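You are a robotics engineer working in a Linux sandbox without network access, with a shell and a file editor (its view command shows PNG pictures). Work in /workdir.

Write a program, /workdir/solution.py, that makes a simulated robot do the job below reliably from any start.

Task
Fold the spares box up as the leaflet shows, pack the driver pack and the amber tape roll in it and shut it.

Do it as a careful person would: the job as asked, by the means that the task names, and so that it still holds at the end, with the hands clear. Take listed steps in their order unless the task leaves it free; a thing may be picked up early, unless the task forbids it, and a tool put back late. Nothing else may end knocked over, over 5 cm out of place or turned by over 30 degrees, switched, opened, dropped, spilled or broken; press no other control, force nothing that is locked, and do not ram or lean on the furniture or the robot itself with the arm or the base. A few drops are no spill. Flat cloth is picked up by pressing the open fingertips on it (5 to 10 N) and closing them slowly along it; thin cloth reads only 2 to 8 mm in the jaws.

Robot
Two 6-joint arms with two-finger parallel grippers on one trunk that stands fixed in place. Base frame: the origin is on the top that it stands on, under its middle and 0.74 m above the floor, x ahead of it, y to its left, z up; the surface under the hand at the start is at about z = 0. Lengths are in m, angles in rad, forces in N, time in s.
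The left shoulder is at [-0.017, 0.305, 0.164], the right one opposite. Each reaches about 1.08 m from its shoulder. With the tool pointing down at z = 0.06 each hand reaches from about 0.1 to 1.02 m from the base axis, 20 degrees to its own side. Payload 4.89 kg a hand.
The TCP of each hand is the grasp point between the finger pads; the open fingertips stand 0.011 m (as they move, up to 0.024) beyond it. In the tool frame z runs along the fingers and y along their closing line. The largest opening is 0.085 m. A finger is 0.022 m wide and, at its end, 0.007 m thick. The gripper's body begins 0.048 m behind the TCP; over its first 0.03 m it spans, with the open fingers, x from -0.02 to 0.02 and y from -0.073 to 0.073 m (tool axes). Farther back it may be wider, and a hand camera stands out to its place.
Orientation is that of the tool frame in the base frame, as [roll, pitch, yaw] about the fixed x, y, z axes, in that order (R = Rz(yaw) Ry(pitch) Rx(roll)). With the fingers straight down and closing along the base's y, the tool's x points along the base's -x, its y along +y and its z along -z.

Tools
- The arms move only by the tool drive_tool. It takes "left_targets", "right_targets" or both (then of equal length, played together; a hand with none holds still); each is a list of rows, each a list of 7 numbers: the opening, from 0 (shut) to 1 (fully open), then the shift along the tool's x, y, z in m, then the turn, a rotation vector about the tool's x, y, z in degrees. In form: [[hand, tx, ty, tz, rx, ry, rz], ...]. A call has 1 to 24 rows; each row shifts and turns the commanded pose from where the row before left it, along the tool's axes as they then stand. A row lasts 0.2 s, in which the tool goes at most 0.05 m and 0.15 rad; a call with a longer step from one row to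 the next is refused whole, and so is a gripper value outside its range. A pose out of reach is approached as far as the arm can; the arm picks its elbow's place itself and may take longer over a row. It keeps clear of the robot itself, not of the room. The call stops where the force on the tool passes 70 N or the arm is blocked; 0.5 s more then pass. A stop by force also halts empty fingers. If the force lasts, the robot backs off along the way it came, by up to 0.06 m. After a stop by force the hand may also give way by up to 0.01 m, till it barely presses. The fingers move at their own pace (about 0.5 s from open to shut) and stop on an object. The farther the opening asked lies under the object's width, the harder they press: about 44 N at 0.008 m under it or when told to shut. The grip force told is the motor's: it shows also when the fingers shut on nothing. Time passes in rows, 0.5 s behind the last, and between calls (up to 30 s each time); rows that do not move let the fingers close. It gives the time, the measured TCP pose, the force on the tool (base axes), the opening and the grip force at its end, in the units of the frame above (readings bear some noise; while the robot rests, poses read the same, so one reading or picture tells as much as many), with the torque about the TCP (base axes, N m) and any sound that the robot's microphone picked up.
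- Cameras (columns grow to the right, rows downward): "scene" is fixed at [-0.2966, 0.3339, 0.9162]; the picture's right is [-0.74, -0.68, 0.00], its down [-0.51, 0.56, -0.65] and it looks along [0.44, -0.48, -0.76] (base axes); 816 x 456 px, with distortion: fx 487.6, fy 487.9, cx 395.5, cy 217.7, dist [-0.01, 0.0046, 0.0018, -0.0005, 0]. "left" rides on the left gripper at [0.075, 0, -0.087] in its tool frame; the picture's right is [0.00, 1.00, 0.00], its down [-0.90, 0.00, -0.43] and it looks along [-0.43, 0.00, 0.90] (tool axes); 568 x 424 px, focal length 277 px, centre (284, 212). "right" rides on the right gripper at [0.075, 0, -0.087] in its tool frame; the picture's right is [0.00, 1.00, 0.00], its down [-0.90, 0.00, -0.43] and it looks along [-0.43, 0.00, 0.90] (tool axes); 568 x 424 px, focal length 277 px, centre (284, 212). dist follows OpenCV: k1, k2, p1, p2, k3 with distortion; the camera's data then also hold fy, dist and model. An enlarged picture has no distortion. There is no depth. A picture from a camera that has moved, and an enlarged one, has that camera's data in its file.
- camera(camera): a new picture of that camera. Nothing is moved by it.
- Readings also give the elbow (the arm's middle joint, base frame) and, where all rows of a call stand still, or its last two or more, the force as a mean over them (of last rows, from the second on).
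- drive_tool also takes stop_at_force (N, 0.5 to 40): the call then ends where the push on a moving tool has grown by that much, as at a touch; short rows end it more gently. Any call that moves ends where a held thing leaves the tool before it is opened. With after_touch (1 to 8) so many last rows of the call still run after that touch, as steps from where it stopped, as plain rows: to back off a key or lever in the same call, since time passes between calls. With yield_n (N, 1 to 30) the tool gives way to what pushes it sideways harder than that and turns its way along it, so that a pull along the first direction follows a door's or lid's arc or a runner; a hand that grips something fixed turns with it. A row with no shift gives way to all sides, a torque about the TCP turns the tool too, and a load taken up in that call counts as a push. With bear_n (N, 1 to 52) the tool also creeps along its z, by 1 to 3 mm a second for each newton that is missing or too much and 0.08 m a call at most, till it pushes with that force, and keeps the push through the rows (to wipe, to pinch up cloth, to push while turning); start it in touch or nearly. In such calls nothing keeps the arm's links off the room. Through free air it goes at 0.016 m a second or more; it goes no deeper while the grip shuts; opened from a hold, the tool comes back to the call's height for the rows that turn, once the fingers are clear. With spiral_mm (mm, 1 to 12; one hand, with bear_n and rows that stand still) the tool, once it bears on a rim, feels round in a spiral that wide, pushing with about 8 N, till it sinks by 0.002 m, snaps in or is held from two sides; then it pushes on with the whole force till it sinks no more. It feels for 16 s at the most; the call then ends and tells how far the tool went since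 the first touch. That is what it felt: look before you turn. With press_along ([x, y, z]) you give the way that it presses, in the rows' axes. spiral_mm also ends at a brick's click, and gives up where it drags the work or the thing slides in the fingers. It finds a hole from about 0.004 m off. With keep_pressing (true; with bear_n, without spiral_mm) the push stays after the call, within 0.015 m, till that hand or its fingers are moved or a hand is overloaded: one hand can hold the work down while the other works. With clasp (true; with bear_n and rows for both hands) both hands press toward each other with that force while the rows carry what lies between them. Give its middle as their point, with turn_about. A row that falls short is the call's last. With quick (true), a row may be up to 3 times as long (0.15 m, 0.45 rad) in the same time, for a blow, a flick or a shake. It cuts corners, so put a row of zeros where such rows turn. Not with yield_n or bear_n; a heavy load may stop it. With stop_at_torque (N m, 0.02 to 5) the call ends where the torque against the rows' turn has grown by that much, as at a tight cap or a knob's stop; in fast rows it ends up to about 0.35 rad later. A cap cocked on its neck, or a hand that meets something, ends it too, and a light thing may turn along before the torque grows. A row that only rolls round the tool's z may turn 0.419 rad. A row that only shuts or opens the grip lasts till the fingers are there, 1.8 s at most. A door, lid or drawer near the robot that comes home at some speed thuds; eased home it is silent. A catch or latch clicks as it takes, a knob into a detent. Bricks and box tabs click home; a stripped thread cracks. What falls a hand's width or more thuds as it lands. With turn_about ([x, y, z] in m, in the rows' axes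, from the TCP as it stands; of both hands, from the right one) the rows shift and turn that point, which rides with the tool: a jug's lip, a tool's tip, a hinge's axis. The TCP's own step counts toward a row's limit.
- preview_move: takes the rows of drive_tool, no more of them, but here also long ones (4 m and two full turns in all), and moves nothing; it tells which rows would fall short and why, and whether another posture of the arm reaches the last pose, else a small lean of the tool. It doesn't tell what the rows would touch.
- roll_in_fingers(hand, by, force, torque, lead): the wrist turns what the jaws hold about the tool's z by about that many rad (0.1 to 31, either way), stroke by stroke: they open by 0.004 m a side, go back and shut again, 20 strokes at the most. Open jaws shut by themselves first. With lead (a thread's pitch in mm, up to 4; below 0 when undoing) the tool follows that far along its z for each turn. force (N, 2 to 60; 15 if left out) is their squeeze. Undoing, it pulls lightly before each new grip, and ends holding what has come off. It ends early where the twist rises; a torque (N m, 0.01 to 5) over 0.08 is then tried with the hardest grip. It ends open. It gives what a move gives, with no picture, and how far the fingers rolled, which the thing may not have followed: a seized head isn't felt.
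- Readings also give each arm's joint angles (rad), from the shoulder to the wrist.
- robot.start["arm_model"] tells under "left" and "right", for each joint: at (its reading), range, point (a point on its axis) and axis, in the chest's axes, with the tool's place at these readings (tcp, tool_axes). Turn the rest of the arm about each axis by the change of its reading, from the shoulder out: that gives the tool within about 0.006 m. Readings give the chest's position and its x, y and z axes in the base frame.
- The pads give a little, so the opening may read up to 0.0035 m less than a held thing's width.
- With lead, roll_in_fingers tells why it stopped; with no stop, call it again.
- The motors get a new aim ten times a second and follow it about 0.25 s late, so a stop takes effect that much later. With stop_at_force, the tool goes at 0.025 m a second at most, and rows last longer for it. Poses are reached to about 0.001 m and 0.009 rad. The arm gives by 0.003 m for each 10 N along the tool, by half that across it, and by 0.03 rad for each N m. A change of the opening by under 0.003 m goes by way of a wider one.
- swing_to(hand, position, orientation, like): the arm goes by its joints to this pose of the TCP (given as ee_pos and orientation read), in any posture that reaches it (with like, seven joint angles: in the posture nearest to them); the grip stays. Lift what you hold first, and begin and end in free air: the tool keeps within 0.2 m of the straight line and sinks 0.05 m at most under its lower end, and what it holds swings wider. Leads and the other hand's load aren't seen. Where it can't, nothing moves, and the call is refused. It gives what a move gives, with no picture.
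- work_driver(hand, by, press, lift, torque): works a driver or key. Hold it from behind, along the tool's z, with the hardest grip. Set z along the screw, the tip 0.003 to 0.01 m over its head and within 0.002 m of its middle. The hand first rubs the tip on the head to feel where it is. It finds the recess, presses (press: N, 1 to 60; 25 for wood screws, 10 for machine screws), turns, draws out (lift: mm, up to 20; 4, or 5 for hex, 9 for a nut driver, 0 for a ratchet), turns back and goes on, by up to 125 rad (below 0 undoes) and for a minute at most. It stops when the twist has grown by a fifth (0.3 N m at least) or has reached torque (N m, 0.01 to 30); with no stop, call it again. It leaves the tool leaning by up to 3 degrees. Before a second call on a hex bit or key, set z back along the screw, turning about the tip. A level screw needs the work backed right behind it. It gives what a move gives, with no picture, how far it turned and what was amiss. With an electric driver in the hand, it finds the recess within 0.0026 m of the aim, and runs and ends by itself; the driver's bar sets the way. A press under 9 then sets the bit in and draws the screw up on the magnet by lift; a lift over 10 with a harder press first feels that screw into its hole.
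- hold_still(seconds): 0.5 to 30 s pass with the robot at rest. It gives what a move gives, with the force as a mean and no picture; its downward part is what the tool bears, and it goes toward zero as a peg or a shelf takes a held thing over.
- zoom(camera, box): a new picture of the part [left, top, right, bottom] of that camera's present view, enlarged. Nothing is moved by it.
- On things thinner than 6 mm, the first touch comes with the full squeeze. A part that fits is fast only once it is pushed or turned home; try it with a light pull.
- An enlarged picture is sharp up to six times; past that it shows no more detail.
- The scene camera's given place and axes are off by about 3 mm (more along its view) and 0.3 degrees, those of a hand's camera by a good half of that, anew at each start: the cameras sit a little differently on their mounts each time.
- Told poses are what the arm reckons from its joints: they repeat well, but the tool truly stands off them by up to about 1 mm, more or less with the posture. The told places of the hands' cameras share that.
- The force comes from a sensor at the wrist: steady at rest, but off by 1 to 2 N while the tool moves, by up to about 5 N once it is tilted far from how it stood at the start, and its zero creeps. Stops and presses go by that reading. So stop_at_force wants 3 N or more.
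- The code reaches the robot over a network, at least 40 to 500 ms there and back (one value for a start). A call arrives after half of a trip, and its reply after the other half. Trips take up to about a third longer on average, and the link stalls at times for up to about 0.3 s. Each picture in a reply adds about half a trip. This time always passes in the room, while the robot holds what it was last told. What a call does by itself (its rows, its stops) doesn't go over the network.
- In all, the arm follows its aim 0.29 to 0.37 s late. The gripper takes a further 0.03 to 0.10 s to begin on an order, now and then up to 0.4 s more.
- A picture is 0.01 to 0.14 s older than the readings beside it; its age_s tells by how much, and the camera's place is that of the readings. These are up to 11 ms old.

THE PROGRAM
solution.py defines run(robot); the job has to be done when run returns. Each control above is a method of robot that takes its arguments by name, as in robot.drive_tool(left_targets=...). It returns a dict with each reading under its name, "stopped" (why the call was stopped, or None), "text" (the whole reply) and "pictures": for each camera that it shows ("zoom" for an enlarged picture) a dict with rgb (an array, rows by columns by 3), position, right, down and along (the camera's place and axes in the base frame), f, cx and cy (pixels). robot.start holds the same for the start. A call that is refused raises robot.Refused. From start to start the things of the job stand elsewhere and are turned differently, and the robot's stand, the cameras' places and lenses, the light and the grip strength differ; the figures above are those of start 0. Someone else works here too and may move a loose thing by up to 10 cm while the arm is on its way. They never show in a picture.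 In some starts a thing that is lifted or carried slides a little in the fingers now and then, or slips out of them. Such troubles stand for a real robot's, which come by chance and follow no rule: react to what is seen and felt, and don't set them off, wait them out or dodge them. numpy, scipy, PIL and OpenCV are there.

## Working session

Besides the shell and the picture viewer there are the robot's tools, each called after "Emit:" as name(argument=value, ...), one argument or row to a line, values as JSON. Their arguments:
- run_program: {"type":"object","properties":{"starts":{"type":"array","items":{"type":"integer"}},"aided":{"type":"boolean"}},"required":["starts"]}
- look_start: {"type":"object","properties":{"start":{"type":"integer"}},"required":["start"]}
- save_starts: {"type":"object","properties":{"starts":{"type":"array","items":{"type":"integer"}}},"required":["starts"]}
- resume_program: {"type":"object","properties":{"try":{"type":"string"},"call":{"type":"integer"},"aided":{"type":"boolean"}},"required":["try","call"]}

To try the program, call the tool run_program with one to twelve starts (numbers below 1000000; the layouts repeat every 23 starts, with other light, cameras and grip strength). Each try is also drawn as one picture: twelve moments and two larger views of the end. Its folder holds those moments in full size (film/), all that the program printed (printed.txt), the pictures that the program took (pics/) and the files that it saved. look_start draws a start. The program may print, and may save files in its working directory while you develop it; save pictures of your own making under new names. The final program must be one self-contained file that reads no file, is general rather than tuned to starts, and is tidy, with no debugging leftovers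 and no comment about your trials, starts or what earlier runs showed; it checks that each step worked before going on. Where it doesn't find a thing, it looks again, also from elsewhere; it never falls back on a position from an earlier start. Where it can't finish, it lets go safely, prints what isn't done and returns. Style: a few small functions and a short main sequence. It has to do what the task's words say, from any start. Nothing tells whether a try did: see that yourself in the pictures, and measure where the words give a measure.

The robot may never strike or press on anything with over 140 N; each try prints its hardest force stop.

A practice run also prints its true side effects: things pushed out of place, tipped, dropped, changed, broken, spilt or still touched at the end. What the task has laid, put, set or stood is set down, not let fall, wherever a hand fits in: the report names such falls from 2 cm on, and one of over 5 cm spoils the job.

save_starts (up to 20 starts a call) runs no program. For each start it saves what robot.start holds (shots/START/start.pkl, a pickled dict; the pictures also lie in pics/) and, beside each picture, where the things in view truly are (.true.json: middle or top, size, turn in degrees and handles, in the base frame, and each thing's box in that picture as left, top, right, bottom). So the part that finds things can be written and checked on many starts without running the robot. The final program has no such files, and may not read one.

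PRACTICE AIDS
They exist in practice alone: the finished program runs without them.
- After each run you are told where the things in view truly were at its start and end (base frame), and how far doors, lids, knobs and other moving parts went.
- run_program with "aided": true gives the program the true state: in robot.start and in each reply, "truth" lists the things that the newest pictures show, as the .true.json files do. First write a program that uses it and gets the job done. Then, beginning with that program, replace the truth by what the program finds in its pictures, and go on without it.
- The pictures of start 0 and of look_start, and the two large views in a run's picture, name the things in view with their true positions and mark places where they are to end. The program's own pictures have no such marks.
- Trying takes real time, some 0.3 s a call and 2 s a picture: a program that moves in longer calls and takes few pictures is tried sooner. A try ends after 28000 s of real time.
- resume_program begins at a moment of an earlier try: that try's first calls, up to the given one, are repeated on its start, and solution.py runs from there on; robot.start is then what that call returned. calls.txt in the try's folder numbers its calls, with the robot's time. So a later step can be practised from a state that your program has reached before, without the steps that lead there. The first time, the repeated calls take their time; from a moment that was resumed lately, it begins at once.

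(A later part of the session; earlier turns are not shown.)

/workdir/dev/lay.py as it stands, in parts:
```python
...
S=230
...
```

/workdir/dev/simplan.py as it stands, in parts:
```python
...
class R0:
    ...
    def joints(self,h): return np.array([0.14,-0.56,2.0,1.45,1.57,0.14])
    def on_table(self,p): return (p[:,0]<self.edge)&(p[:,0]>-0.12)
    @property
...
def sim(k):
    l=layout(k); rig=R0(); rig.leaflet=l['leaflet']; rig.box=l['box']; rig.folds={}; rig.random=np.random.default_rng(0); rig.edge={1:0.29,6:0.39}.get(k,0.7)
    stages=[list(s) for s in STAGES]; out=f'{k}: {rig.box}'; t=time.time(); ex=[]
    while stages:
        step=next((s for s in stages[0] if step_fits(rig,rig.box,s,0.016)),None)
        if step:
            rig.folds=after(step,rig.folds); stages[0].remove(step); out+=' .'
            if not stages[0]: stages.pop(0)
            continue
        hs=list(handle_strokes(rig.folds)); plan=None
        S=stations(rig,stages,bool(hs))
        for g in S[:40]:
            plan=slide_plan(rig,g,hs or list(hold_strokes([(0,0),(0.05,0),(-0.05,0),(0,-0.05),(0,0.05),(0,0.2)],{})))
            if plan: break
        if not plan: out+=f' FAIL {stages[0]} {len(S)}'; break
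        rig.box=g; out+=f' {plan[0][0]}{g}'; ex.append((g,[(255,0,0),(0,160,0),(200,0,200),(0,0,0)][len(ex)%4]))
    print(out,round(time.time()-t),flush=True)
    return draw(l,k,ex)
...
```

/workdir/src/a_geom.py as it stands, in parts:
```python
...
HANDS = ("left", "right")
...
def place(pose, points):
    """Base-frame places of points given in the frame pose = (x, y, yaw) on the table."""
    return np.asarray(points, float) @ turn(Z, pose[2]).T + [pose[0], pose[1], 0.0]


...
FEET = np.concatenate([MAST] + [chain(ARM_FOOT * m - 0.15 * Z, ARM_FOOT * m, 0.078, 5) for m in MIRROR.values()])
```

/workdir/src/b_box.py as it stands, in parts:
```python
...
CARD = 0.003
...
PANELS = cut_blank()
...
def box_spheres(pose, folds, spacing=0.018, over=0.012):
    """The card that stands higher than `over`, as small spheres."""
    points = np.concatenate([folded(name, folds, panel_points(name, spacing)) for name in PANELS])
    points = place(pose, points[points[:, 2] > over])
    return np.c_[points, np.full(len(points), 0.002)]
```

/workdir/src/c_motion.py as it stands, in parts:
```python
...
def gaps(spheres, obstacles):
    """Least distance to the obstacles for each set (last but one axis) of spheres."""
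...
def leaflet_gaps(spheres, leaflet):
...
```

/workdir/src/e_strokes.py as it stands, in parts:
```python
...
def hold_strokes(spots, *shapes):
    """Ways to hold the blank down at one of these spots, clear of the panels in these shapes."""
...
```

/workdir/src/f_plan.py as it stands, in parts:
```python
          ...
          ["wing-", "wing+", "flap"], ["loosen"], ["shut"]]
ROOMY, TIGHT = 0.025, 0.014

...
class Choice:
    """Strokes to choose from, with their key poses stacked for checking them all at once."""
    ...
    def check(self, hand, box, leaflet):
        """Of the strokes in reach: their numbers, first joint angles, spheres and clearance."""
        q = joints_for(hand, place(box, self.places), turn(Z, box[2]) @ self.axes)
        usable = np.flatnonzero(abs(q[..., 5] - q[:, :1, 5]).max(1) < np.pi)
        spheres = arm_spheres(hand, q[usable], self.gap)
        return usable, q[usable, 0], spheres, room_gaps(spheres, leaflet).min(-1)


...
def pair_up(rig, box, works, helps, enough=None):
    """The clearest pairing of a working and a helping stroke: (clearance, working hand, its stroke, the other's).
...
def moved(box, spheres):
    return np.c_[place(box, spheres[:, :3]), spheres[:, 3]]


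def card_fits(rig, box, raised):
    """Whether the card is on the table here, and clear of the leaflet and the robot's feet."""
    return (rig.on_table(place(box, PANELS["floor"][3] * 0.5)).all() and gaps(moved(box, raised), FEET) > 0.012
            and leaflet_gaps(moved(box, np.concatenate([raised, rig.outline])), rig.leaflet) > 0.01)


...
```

```bash
cd /workdir && python3 - <<'EOF'
s=open('src/f_plan.py').read()
a=s.index("def card_fits"); 
s=s[:a]+'''def card_room(rig, box, card):
    """How clear the card's spheres are of the leaflet, the robot's feet and the table's edge, with the box here."""
    card = moved(box, card)
    return min(rig.from_edge(box[None]).min() - 0.05, gaps(card[card[:, 2] > CARD], FEET),
               leaflet_gaps(card, rig.leaflet), (WORK_AREA - abs(card[:, :2])).min())


def step_fits(rig, box, step, enough):
    works, helps, swept = rig.steps[step]
    pressed = PANELS["lid" if step.rstrip("+-") in ("wing", "flap") else "floor"][3]
    return (rig.from_edge(place(box, pressed)).min() > enough - TIGHT and card_room(rig, box, swept) > enough - 0.006
            and pair_up(rig, box, works, helps, enough)[1] is not None)


def steps_that_fit(rig, box, stages):
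    """How many of the steps to come can be done with the box here."""
    count = 0
    for stage in stages:
        fit = sum(step_fits(rig, box, step, ROOMY) for step in stage)
        count += fit
        if fit < len(stage):
            break
    return count


def slides(rig, stages, turning):
    """Ways (lists of places) along which the box could slide, those to the most useful places first."""
    card, weight = box_spheres((0, 0, 0), rig.folds, 0.04, 0), np.array([1, 1, 0.003])
    places, rooms, parents = rig.box[None], [min(card_room(rig, rig.box, card), TIGHT)], [0]
    for _ in range(2500 if turning else 700):
        wish = rig.random.uniform([0.08, -0.3, rig.box[2] - 90 * turning], [0.42, 0.3, rig.box[2] + 90 * turning])
        apart = np.linalg.norm((places - wish) * weight, axis=1)
        near = apart.argmin()
        new = places[near] + (wish - places[near]) * min(0.02 / apart[near], 1)
        room = min(card_room(rig, new, card), TIGHT)
        if room >= rooms[near]:
            places, rooms, parents = np.vstack([places, new]), rooms + [room], parents + [near]
    effort, found = np.linalg.norm((places - rig.box) * weight, axis=1), []
    for i in np.argsort(effort * rig.random.uniform(0.02, 1, len(places))):
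        count = steps_that_fit(rig, places[i], stages)
        found += [(count - 5 * effort[i], i)] if count else []
        if len(found) == 100:
            break
    for _, i in sorted(found, reverse=True):
        way = [i]
        while way[0]:
            way.insert(0, parents[way[0]])
        yield straightened(places[way], weight, lambda box: card_room(rig, box, card) >= TIGHT)


def straightened(way, weight, is_clear):
    """The way with its detours cut, in even steps."""
    result, i = [way[0]], 0
    while i < len(way) - 1:
        for j in range(len(way) - 1, i, -1):
            leg = np.linspace(way[i], way[j], 2 + int(np.linalg.norm((way[j] - way[i]) * weight) / 0.02))[1:]
            if j == i + 1 or all(map(is_clear, leg)):
                break
        result, i = result + list(leg), j
    return np.array(result)


def solo(rig, strokes, way):
    """The hand and stroke that stay clearest with the box at each place of the way: (clearance, hand, stroke)."""
    choice, options = Choice(strokes), []
    for hand in HANDS:
        clear, joints = np.full((len(way), len(strokes)), -1.0), np.zeros((len(way), len(strokes), 6))
        for row, angles, box in zip(clear, joints, way):
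            usable, q, _, room = choice.check(hand, box, rig.leaflet)
            row[usable], angles[usable] = room, q
        clear = np.where(abs(np.diff(joints[..., 5], axis=0)).max(0, initial=0) < 2, clear.min(0), -1.0)
        score = np.minimum(clear, 0.04) - 0.002 * abs(joints[0] - rig.joints(hand)).sum(1)
        options.append((score.max(), clear[score.argmax()], hand, strokes[score.argmax()]))
    return max(options, key=lambda option: option[0])[1:]
'''
s=s.replace("ROOMY, TIGHT = 0.025, 0.014","ROOMY, TIGHT = 0.024, 0.014\nWORK_AREA = np.array([0.56, 0.6])")
open('src/f_plan.py','w').write(s)
s=open('dev/simplan.py').read()
s=s.replace("    def on_table(self,p): return (p[:,0]<self.edge)&(p[:,0]>-0.12)","    def from_edge(self,p): return np.minimum(self.edge-p[:,0],p[:,0]+0.1)")
a=s.index("        S=stations"); b=s.index("        if not plan")
s=s[:a]+'''        S=[]
        for way in slides(rig,stages,bool(hs)):
            S.append(1); g=way[-1]
            c,*plan=solo(rig,hs or list(hold_strokes([(0,0),(0.05,0),(-0.05,0),(0,-0.05),(0,0.05),(0,0.2)],{})),way)
            if c>TIGHT: break
            plan=None
'''+s[b:]
s=s.replace("out+=f' {plan[0][0]}{g}'","out+=f' {plan[0][0]}{len(S)}{g}'")
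open('dev/simplan.py','w').write(s)
EOF
cd dev && OMP_NUM_THREADS=1 timeout 560 python3 simplan.py | sed 's/  */ /g; s/ \././g'
```

```text
0: [ 0.1 -0.2 -158. ] FAIL ['side-', 'side+'] 0 0
1: [ 0.02 -0.24 -18. ] r1[ 0.12 -0.24 -18. ]... r1[ 0.16 0.15 43.73]..... l1[ 0.2 -0.01 9.17].. l1[ 0.18 -0.2 1.31].. r1[ 0.18 -0.03 2.14]. 7
2: [ 0.15 -0.07 175. ]. r1[ 0.3 0.03 177.68]......... l1[ 0.29 0.02 167.3 ]... 11
3: [ 0.18 -0.08 -146. ] r1[ 0.21 -0.1 -146. ]..... r1[ 0.33 0.27 -215.08]........ 6
5: [ 0.09 -0.18 -158. ] FAIL ['side-', 'side+'] 0 0
4: [ 0.25 -0.04 160. ].......... r1[ 0.29 -0.08 179.62]... 4
6: [ 0.22 0. -37. ]. r1[ 0.28 -0.09 7.8 ]............ 5
7: [ 0.07 -0.16 -180. ] r1[ 0.18 0.18 -180. ]..... l1[ 0.22 0.03 -194.75]..... l1[ 0.2 -0.02 -167.27]... 8
8: [ 0.09 -0.16 168. ] r1[ 0.32 0.15 168. ].......... l1[ 0.3 0.15 160.29]... 6
10: [ 0.2 -0.15 -161. ]..... r1[ 0.31 0.29 -207.01]........ 5
9: [ 0.23 0. 156. ] l1[ 0.21 -0.15 156. ]..... r1[ 0.26 -0.01 170.5 ]..... l1[ 0.3 -0.03 179.79]... 10
11: [ 0.09 -0.2 150. ] r1[ 0.14 -0.18 150. ].... l1[ 0.34 0.2 138.34]......... 7
12: [ 0.08 0.16 -179. ] l1[ 0.18 0.17 -179. ]..... l1[ 0.23 0.05 -196.02]..... l1[ 0.23 0.08 -178.24]... 8
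13: [ 0.03 -0.17 176. ] r1[ 0.2 -0.18 176. ]..... r1[ 0.27 0.11 148.2 ]..... l1[ 0.25 0.05 161.01]... 9
14: [ 0.08 0.23 158. ] l1[ 0.24 -0.19 158. ]..... r1[ 0.24 0.01 167.93]..... l1[ 0.23 0.02 191.11]... 11
15: [ 0.19 -0.01 -166. ]. l1[ 0.25 0.08 -193.28]......... l1[ 0.28 0.12 -194.59]... 11
16: [ 0.17 -0.06 -178. ]. r1[ 0.26 0.02 -195.76]......... l1[ 0.25 0.05 -177.62]... 11
17: [ 0.13 -0.17 169. ]. r1[ 0.28 0.07 138.64]......... l1[ 0.32 0.04 153.64]... 9
18: [ 0.16 -0.04 173. ]. r1[ 0.26 -0.1 184.76]......... r1[ 0.28 -0.14 215.85]... 10
19: [ 0.19 -0.16 157. ].... r1[ 0.26 0.18 158.87]...... l1[ 0.3 0.23 170.99]... 8
20: [ 0.17 -0.14 162. ]..... r1[ 0.32 0.21 149.21]........ 4
22: [ 0.23 -0.12 -173. ]..... r1[ 0.36 0.19 -212.92]........ 5
21: [ 0.06 -0.17 -157. ]. r37[ 0.07 -0.14 -153.29]. l5[ 0.18 -0.07 -191.8 ]...... r1[ 0.23 0.02 -206.91].. l1[ 0.25 0.13 -191.41]... 20
```

```bash
cd /workdir && ls -la . src dev && wc -l src/*.py && cat src/a_geom.py src/b_box.py
```

```text
.:
total 80
drwxr-xr-x 11 agent agent  4096 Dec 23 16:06 .
drwxr-xr-x 22 root  root   4096 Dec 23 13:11 ..
drwxr-xr-x  2 agent agent  4096 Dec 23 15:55 __pycache__
drwxr-xr-x  2 agent agent  4096 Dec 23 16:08 dev
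drwxr-xr-x  3 agent agent  4096 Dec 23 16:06 old
drwxr-xr-x  2 agent agent  4096 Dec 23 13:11 pics
drwxr-xr-x 41 agent agent  4096 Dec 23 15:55 runs
drwxr-xr-x 33 agent agent  4096 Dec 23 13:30 shots
-rw-r--r--  1 agent agent 34358 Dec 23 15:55 solution.py
drwxr-xr-x  2 agent agent  4096 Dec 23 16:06 src
drwxr-xr-x  3 agent agent  4096 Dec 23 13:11 start0
drwxr-xr-x  2 agent agent  4096 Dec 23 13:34 tmp

dev:
total 132
drwxr-xr-x  2 agent agent 4096 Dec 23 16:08 .
drwxr-xr-x 11 agent agent 4096 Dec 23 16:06 ..
-rwxr-xr-x  1 agent agent  140 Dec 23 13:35 b
-rw-r--r--  1 agent agent 2737 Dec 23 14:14 dbg.py
-rw-r--r--  1 agent agent 1149 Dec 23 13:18 e1.py
-rw-r--r--  1 agent agent  731 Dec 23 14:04 e10.py
-rw-r--r--  1 agent agent 1026 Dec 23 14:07 e11.py
-rw-r--r--  1 agent agent  321 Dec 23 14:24 e12.py
-rw-r--r--  1 agent agent 1381 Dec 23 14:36 e13.py
-rw-r--r--  1 agent agent 1833 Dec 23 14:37 e14.py
-rw-r--r--  1 agent agent  776 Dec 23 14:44 e15.py
-rw-r--r--  1 agent agent 2177 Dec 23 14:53 e16.py
-rw-r--r--  1 agent agent 4002 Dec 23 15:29 e17.py
-rw-r--r--  1 agent agent 1935 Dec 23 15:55 e18.py
-rw-r--r--  1 agent agent 1510 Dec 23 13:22 e2.py
-rw-r--r--  1 agent agent 1460 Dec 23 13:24 e3.py
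-rw-r--r--  1 agent agent 1056 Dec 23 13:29 e4.py
-rw-r--r--  1 agent agent 1258 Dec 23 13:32 e5.py
-rw-r--r--  1 agent agent  610 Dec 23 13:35 e6.py
-rw-r--r--  1 agent agent 1778 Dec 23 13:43 e7.py
-rw-r--r--  1 agent agent  860 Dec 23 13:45 e8.py
-rw-r--r--  1 agent agent  642 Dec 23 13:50 e9.py
-rwxr-xr-x  1 agent agent  156 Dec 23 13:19 l
-rw-r--r--  1 agent agent 1950 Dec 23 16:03 lay.py
-rw-r--r--  1 agent agent 4655 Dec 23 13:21 lib0.py
-rwxr-xr-x  1 agent agent 1120 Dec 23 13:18 m.py
-rw-r--r--  1 agent agent 1261 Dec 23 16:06 maps.py
-rw-r--r--  1 agent agent 1687 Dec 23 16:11 simplan.py
-rw-r--r--  1 agent agent 1886 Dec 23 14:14 x1.py
-rw-r--r--  1 agent agent 4135 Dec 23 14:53 x2.py
-rw-r--r--  1 agent agent  304 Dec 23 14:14 zz.py

src:
total 56
drwxr-xr-x  2 agent agent  4096 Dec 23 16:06 .
drwxr-xr-x 11 agent agent  4096 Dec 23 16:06 ..
-rw-r--r--  1 agent agent  6353 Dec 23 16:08 a_geom.py
-rw-r--r--  1 agent agent  3157 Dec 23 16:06 b_box.py
-rw-r--r--  1 agent agent  8905 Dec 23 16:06 c_motion.py
-rw-r--r--  1 agent agent 10783 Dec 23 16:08 e_strokes.py
-rw-r--r--  1 agent agent  9469 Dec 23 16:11 f_plan.py
  142 src/a_geom.py
   67 src/b_box.py
  192 src/c_motion.py
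  198 src/e_strokes.py
  191 src/f_plan.py
  790 total
"""Fold the spares box, pack the driver pack and the amber tape roll in it, and shut it."""
import itertools

import cv2
import numpy as np
from scipy import ndimage, optimize
from scipy.spatial.distance import cdist
from scipy.spatial.transform import Rotation

HANDS = ("left", "right")
X, Y, Z = np.eye(3)


class Failed(Exception):
    """A step could not be done."""


# ---------------------------------------------------------------- geometry

def turn(axis, degrees):
    return Rotation.from_rotvec(np.radians(degrees) * np.asarray(axis, float)).as_matrix()


def heading(degrees):
    return np.array([np.cos(np.radians(degrees)), np.sin(np.radians(degrees)), 0.0])


def down(yaw, lean=0.0, toward=0.0):
    """Tool axes: fingers down, camera on the side `yaw`, wrist leaning by `lean` to `toward`."""
    return turn(heading(toward + 90), lean) @ turn(Z, yaw) @ np.diag([1.0, -1.0, -1.0])


def place(pose, points):
    """Base-frame places of points given in the frame pose = (x, y, yaw) on the table."""
    return np.asarray(points, float) @ turn(Z, pose[2]).T + [pose[0], pose[1], 0.0]


def local(pose, points):
    return (np.asarray(points, float) - [pose[0], pose[1], 0.0]) @ turn(Z, pose[2])


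def wrap(degrees):
    return (degrees + 180.0) % 360.0 - 180.0


def other(hand):
    return HANDS[hand == "left"]


# ---------------------------------------------------------------- the arms

ARM_FOOT = np.array([0.06, -0.42, 0.164])       # right arm; the left one is its mirror image
UPPER, FORE, SIDESTEP, WRIST, TOOL = 0.425, 0.392, 0.134, 0.1, 0.242
JOINT_LOW = np.array([-2.93, -1.62, 0.25, -1.11, 0.25, -3.0])
JOINT_HIGH = np.array([2.93, 1.92, 2.80, 4.72, 2.89, 3.0])
MIRROR = {"left": np.array([1.0, -1.0, 1.0]), "right": np.ones(3)}
FULL_OPEN, FINGER_WIDE, FINGER_THICK = 0.085, 0.022, 0.007


def tip_depth(gap):
    """How far the fingertips stand beyond the TCP at this opening."""
    return np.interp(gap, [0, 0.013, 0.026, 0.038, 0.051, 0.064, 0.075, 0.085],
                     [0.0233, 0.0237, 0.0233, 0.0222, 0.0203, 0.0174, 0.0141, 0.0104])


def joints_for(hand, p, R):
    """Elbow-up joint angles for (arrays of) tool poses; NaN where there are none."""
    m = MIRROR[hand]
    tx, tz = R[..., 0] * m, R[..., 2] * m
    w = p * m - TOOL * tz - ARM_FOOT
    with np.errstate(invalid="ignore"):
        pan = np.arctan2(w[..., 1], w[..., 0]) - np.arcsin(SIDESTEP / np.hypot(w[..., 0], w[..., 1]))
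        out = np.stack([np.cos(pan), np.sin(pan), 0 * pan], -1)
        side = np.cross(Z, out)
        link = np.cross(tz, side)
        link /= np.linalg.norm(link, axis=-1, keepdims=True)
        w = w - WRIST * link
        far, high = (w * out).sum(-1), w[..., 2]
        elbow = np.arccos((far ** 2 + high ** 2 - UPPER ** 2 - FORE ** 2) / (2 * UPPER * FORE))
        lift = np.arctan2(far, high) - np.arctan2(FORE * np.sin(elbow), UPPER + FORE * np.cos(elbow))
        pitch = lift + elbow + np.arctan2(link[..., 2], (link * out).sum(-1))
        roll = np.arctan2((np.cross(tx, link) * tz).sum(-1), -(tx * link).sum(-1))
        q = np.stack([pan, lift, elbow, pitch, np.arccos((tz * side).sum(-1)), roll], -1)
        return np.where(((q > JOINT_LOW) & (q < JOINT_HIGH)).all(-1, keepdims=True), q, np.nan)


def skeleton(hand, q):
    """Shoulder, elbow, wrist, sideways axis, wrist link, TCP and tool axes at joint angles q."""
    pan, lift, elbow, pitch, bend, roll = (q[..., i, None] for i in range(6))
    out = np.cos(pan) * X + np.sin(pan) * Y
    side = np.cross(Z, out)
    knee = ARM_FOOT + UPPER * (np.sin(lift) * out + np.cos(lift) * Z)
    wrist = knee + FORE * (np.sin(lift + elbow) * out + np.cos(lift + elbow) * Z)
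    link = np.cos(pitch - lift - elbow) * out + np.sin(pitch - lift - elbow) * Z
    tz = np.cos(bend) * side + np.sin(bend) * np.cross(side, link)
    tx = -np.cos(roll) * link - np.sin(roll) * np.cross(tz, link)
    tcp = wrist + SIDESTEP * side + WRIST * link + TOOL * tz
    m = MIRROR[hand]
    axes = np.stack([tx * m, np.cross(tz * m, tx * m), tz * m], -1)
    return (ARM_FOOT + 0 * knee) * m, knee * m, wrist * m, side * m, link * m, tcp * m, axes


def chain(a, b, radius, count):
    """Spheres (x, y, z, radius) from a to b."""
    share = np.linspace(0, 1, count)[:, None]
    centres = np.asarray(a)[..., None, :] * (1 - share) + np.asarray(b)[..., None, :] * share
    return np.concatenate([centres, np.full_like(centres[..., :1], radius)], -1)


def gripper_spheres(gap):
    """The gripper with its camera, in the tool frame."""
    half, tip = gap / 2, tip_depth(gap)
    spheres = [[0, 0, -0.072, 0.028], [0.083, 0, -0.099, 0.023], [0.055, 0, -0.115, 0.012],
               [-0.038, 0, -0.1, 0.027]]
    for s in (-1, 1):
        spheres += [[0, s * (half + 0.004), tip - 0.01, 0.012], [0, s * (half + 0.006), tip - 0.028, 0.012],
                    [0, s * (half + 0.018), tip - 0.052, 0.018], [0, s * (0.034 + half * 0.6), tip - 0.072, 0.02],
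                    [0, s * (0.046 + half * 0.25), tip - 0.092, 0.021]]
    return np.array(spheres)


def arm_spheres(hand, q, gap):
    foot, knee, wrist, side, link, tcp, axes = skeleton(hand, q)
    hub, tz, grip = wrist + SIDESTEP * side, axes[..., 2], gripper_spheres(gap)
    centres = tcp[..., None, :] + grip[:, :3] @ np.swapaxes(axes, -1, -2)
    return np.concatenate([
        chain(foot - 0.13 * Z, foot + 0.01 * Z, 0.074, 3),
        chain(foot + 0.08 * side, foot + 0.15 * side, 0.068, 2),
        chain(foot + 0.138 * side, knee + 0.138 * side, 0.055, 10)[..., 1:-1, :],
        chain(knee + 0.15 * side, knee + 0.015 * side, 0.066, 3),
        chain(knee + 0.007 * side, wrist + 0.007 * side, 0.045, 10)[..., 1:-1, :],
        chain(wrist - 0.01 * side, hub, 0.045, 4),
        chain(hub - 0.02 * link, hub + 0.06 * link, 0.045, 3),
        chain(tcp - 0.26 * tz, tcp - 0.12 * tz, 0.043, 6),
        np.concatenate([centres, np.broadcast_to(grip[:, 3:], centres[..., :1].shape)], -1)], -2)


TRUNK_LINKS, HAND_LINKS = slice(0, 13), slice(26, None)
MAST = np.concatenate([chain([-0.01, 0, 0.025], [-0.01, 0, 0.03], 0.048, 1),
                       chain([0.028, 0, 0.072], [-0.06, 0, 0.072], 0.034, 4),
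                       chain([-0.02, 0, 0.1], [-0.14, 0, 0.8], 0.024, 26)])
FEET = np.concatenate([MAST] + [chain(ARM_FOOT * m - 0.15 * Z, ARM_FOOT * m, 0.078, 5) for m in MIRROR.values()])


# ---------------------------------------------------------------- the blank
# Its frame: origin under the middle of the floor panel, y toward the lid. Outlines are in mm.

CARD = 0.003


def both_halves(half):
    return half + [(-x, y) for x, y in reversed(half)]


def cut_blank():
    """name -> (parent, a point of the crease, the way from it into the panel, outline)."""
    panels = {
        "floor": (None, (0, 0), Y, both_halves([(86.3, -81.7), (86.3, 81.7)])),
        "front": ("floor", (0, -81.7), -Y, both_halves([(87.8, -132.6), (87.8, -81.7)])),
        "rim": ("front", (0, -132.6), -Y, both_halves([(84, -139.4), (84, -132.6)])),
        "inner": ("rim", (0, -139.4), -Y, both_halves(
            [(30, -187.5), (32, -190.5), (63, -190.5), (65, -187.5), (81, -187.5), (84, -139.4)])),
        "back": ("floor", (0, 81.7), Y, both_halves([(86.3, 81.7), (86.3, 132.6)])),
        "lid": ("back", (0, 132.6), Y, both_halves([(82.2, 132.6), (82.2, 285.6)])),
        "flap": ("lid", (0, 285.6), Y, both_halves([(76.5, 285.6), (64.7, 327.6)]))}
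    for s, mark in ((-1, "-"), (1, "+")):
        wing = [(82.2, 138.2), (91, 140), (100, 146), (110, 157), (118, 171), (124, 186), (124, 262), (82.2, 278.5)]
        side = [(86.3, -78.8), (137.2, -78.8), (137.2, 78.8), (86.3, 78.8)]
        ear = [(89.3, 78.8), (135.3, 78.8), (135.3, 117), (125, 137), (89.3, 137)]
        panels["wing" + mark] = ("lid", (s * 82.2, 222), s * X, [(s * x, y) for x, y in wing])
        panels["side" + mark] = ("floor", (s * 86.3, 0), s * X, [(s * x, y) for x, y in side])
        for e, end in ((-1, "front ear"), (1, "back ear")):
            panels[end + mark] = ("side" + mark, (s * 112, e * 78.3), e * Y, [(s * x, e * y) for x, y in ear])
    lay = lambda mm: np.c_[np.reshape(mm, (-1, 2)) / 1000, np.full(np.size(mm) // 2, CARD / 2)]
    return {name: (parent, lay(crease)[0], way, lay(outline)) for name, (parent, crease, way, outline) in panels.items()}


PANELS = cut_blank()


def panel_frame(name, folds):
    """Turn and shift that take a panel from the flat blank to where the folds (degrees) put it."""
    parent, crease, way, _ = PANELS[name]
    if parent is None:
        return np.eye(3), np.zeros(3)
    R, t = panel_frame(parent, folds)
    if not folds.get(name):
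        return R, t
    bend = turn(np.cross(way, Z), folds[name])
    return R @ bend, t + R @ (crease - bend @ crease)


def folded(name, folds, points=None):
    R, t = panel_frame(name, folds)
    return (PANELS[name][3] if points is None else points) @ R.T + t


def panel_points(name, spacing):
    outline = PANELS[name][3]
    low, high = outline.min(0), outline.max(0)
    xs, ys = (np.linspace(low[i], high[i], 2 + int((high[i] - low[i]) / spacing)) for i in (0, 1))
    return np.array([[x, y, CARD / 2] for x in xs for y in ys])


def box_spheres(pose, folds, spacing=0.018, over=0.012):
    """The card that stands higher than `over`, as small spheres."""
    points = np.concatenate([folded(name, folds, panel_points(name, spacing)) for name in PANELS])
    points = place(pose, points[points[:, 2] > over])
    return np.c_[points, np.full(len(points), 0.002)]
```

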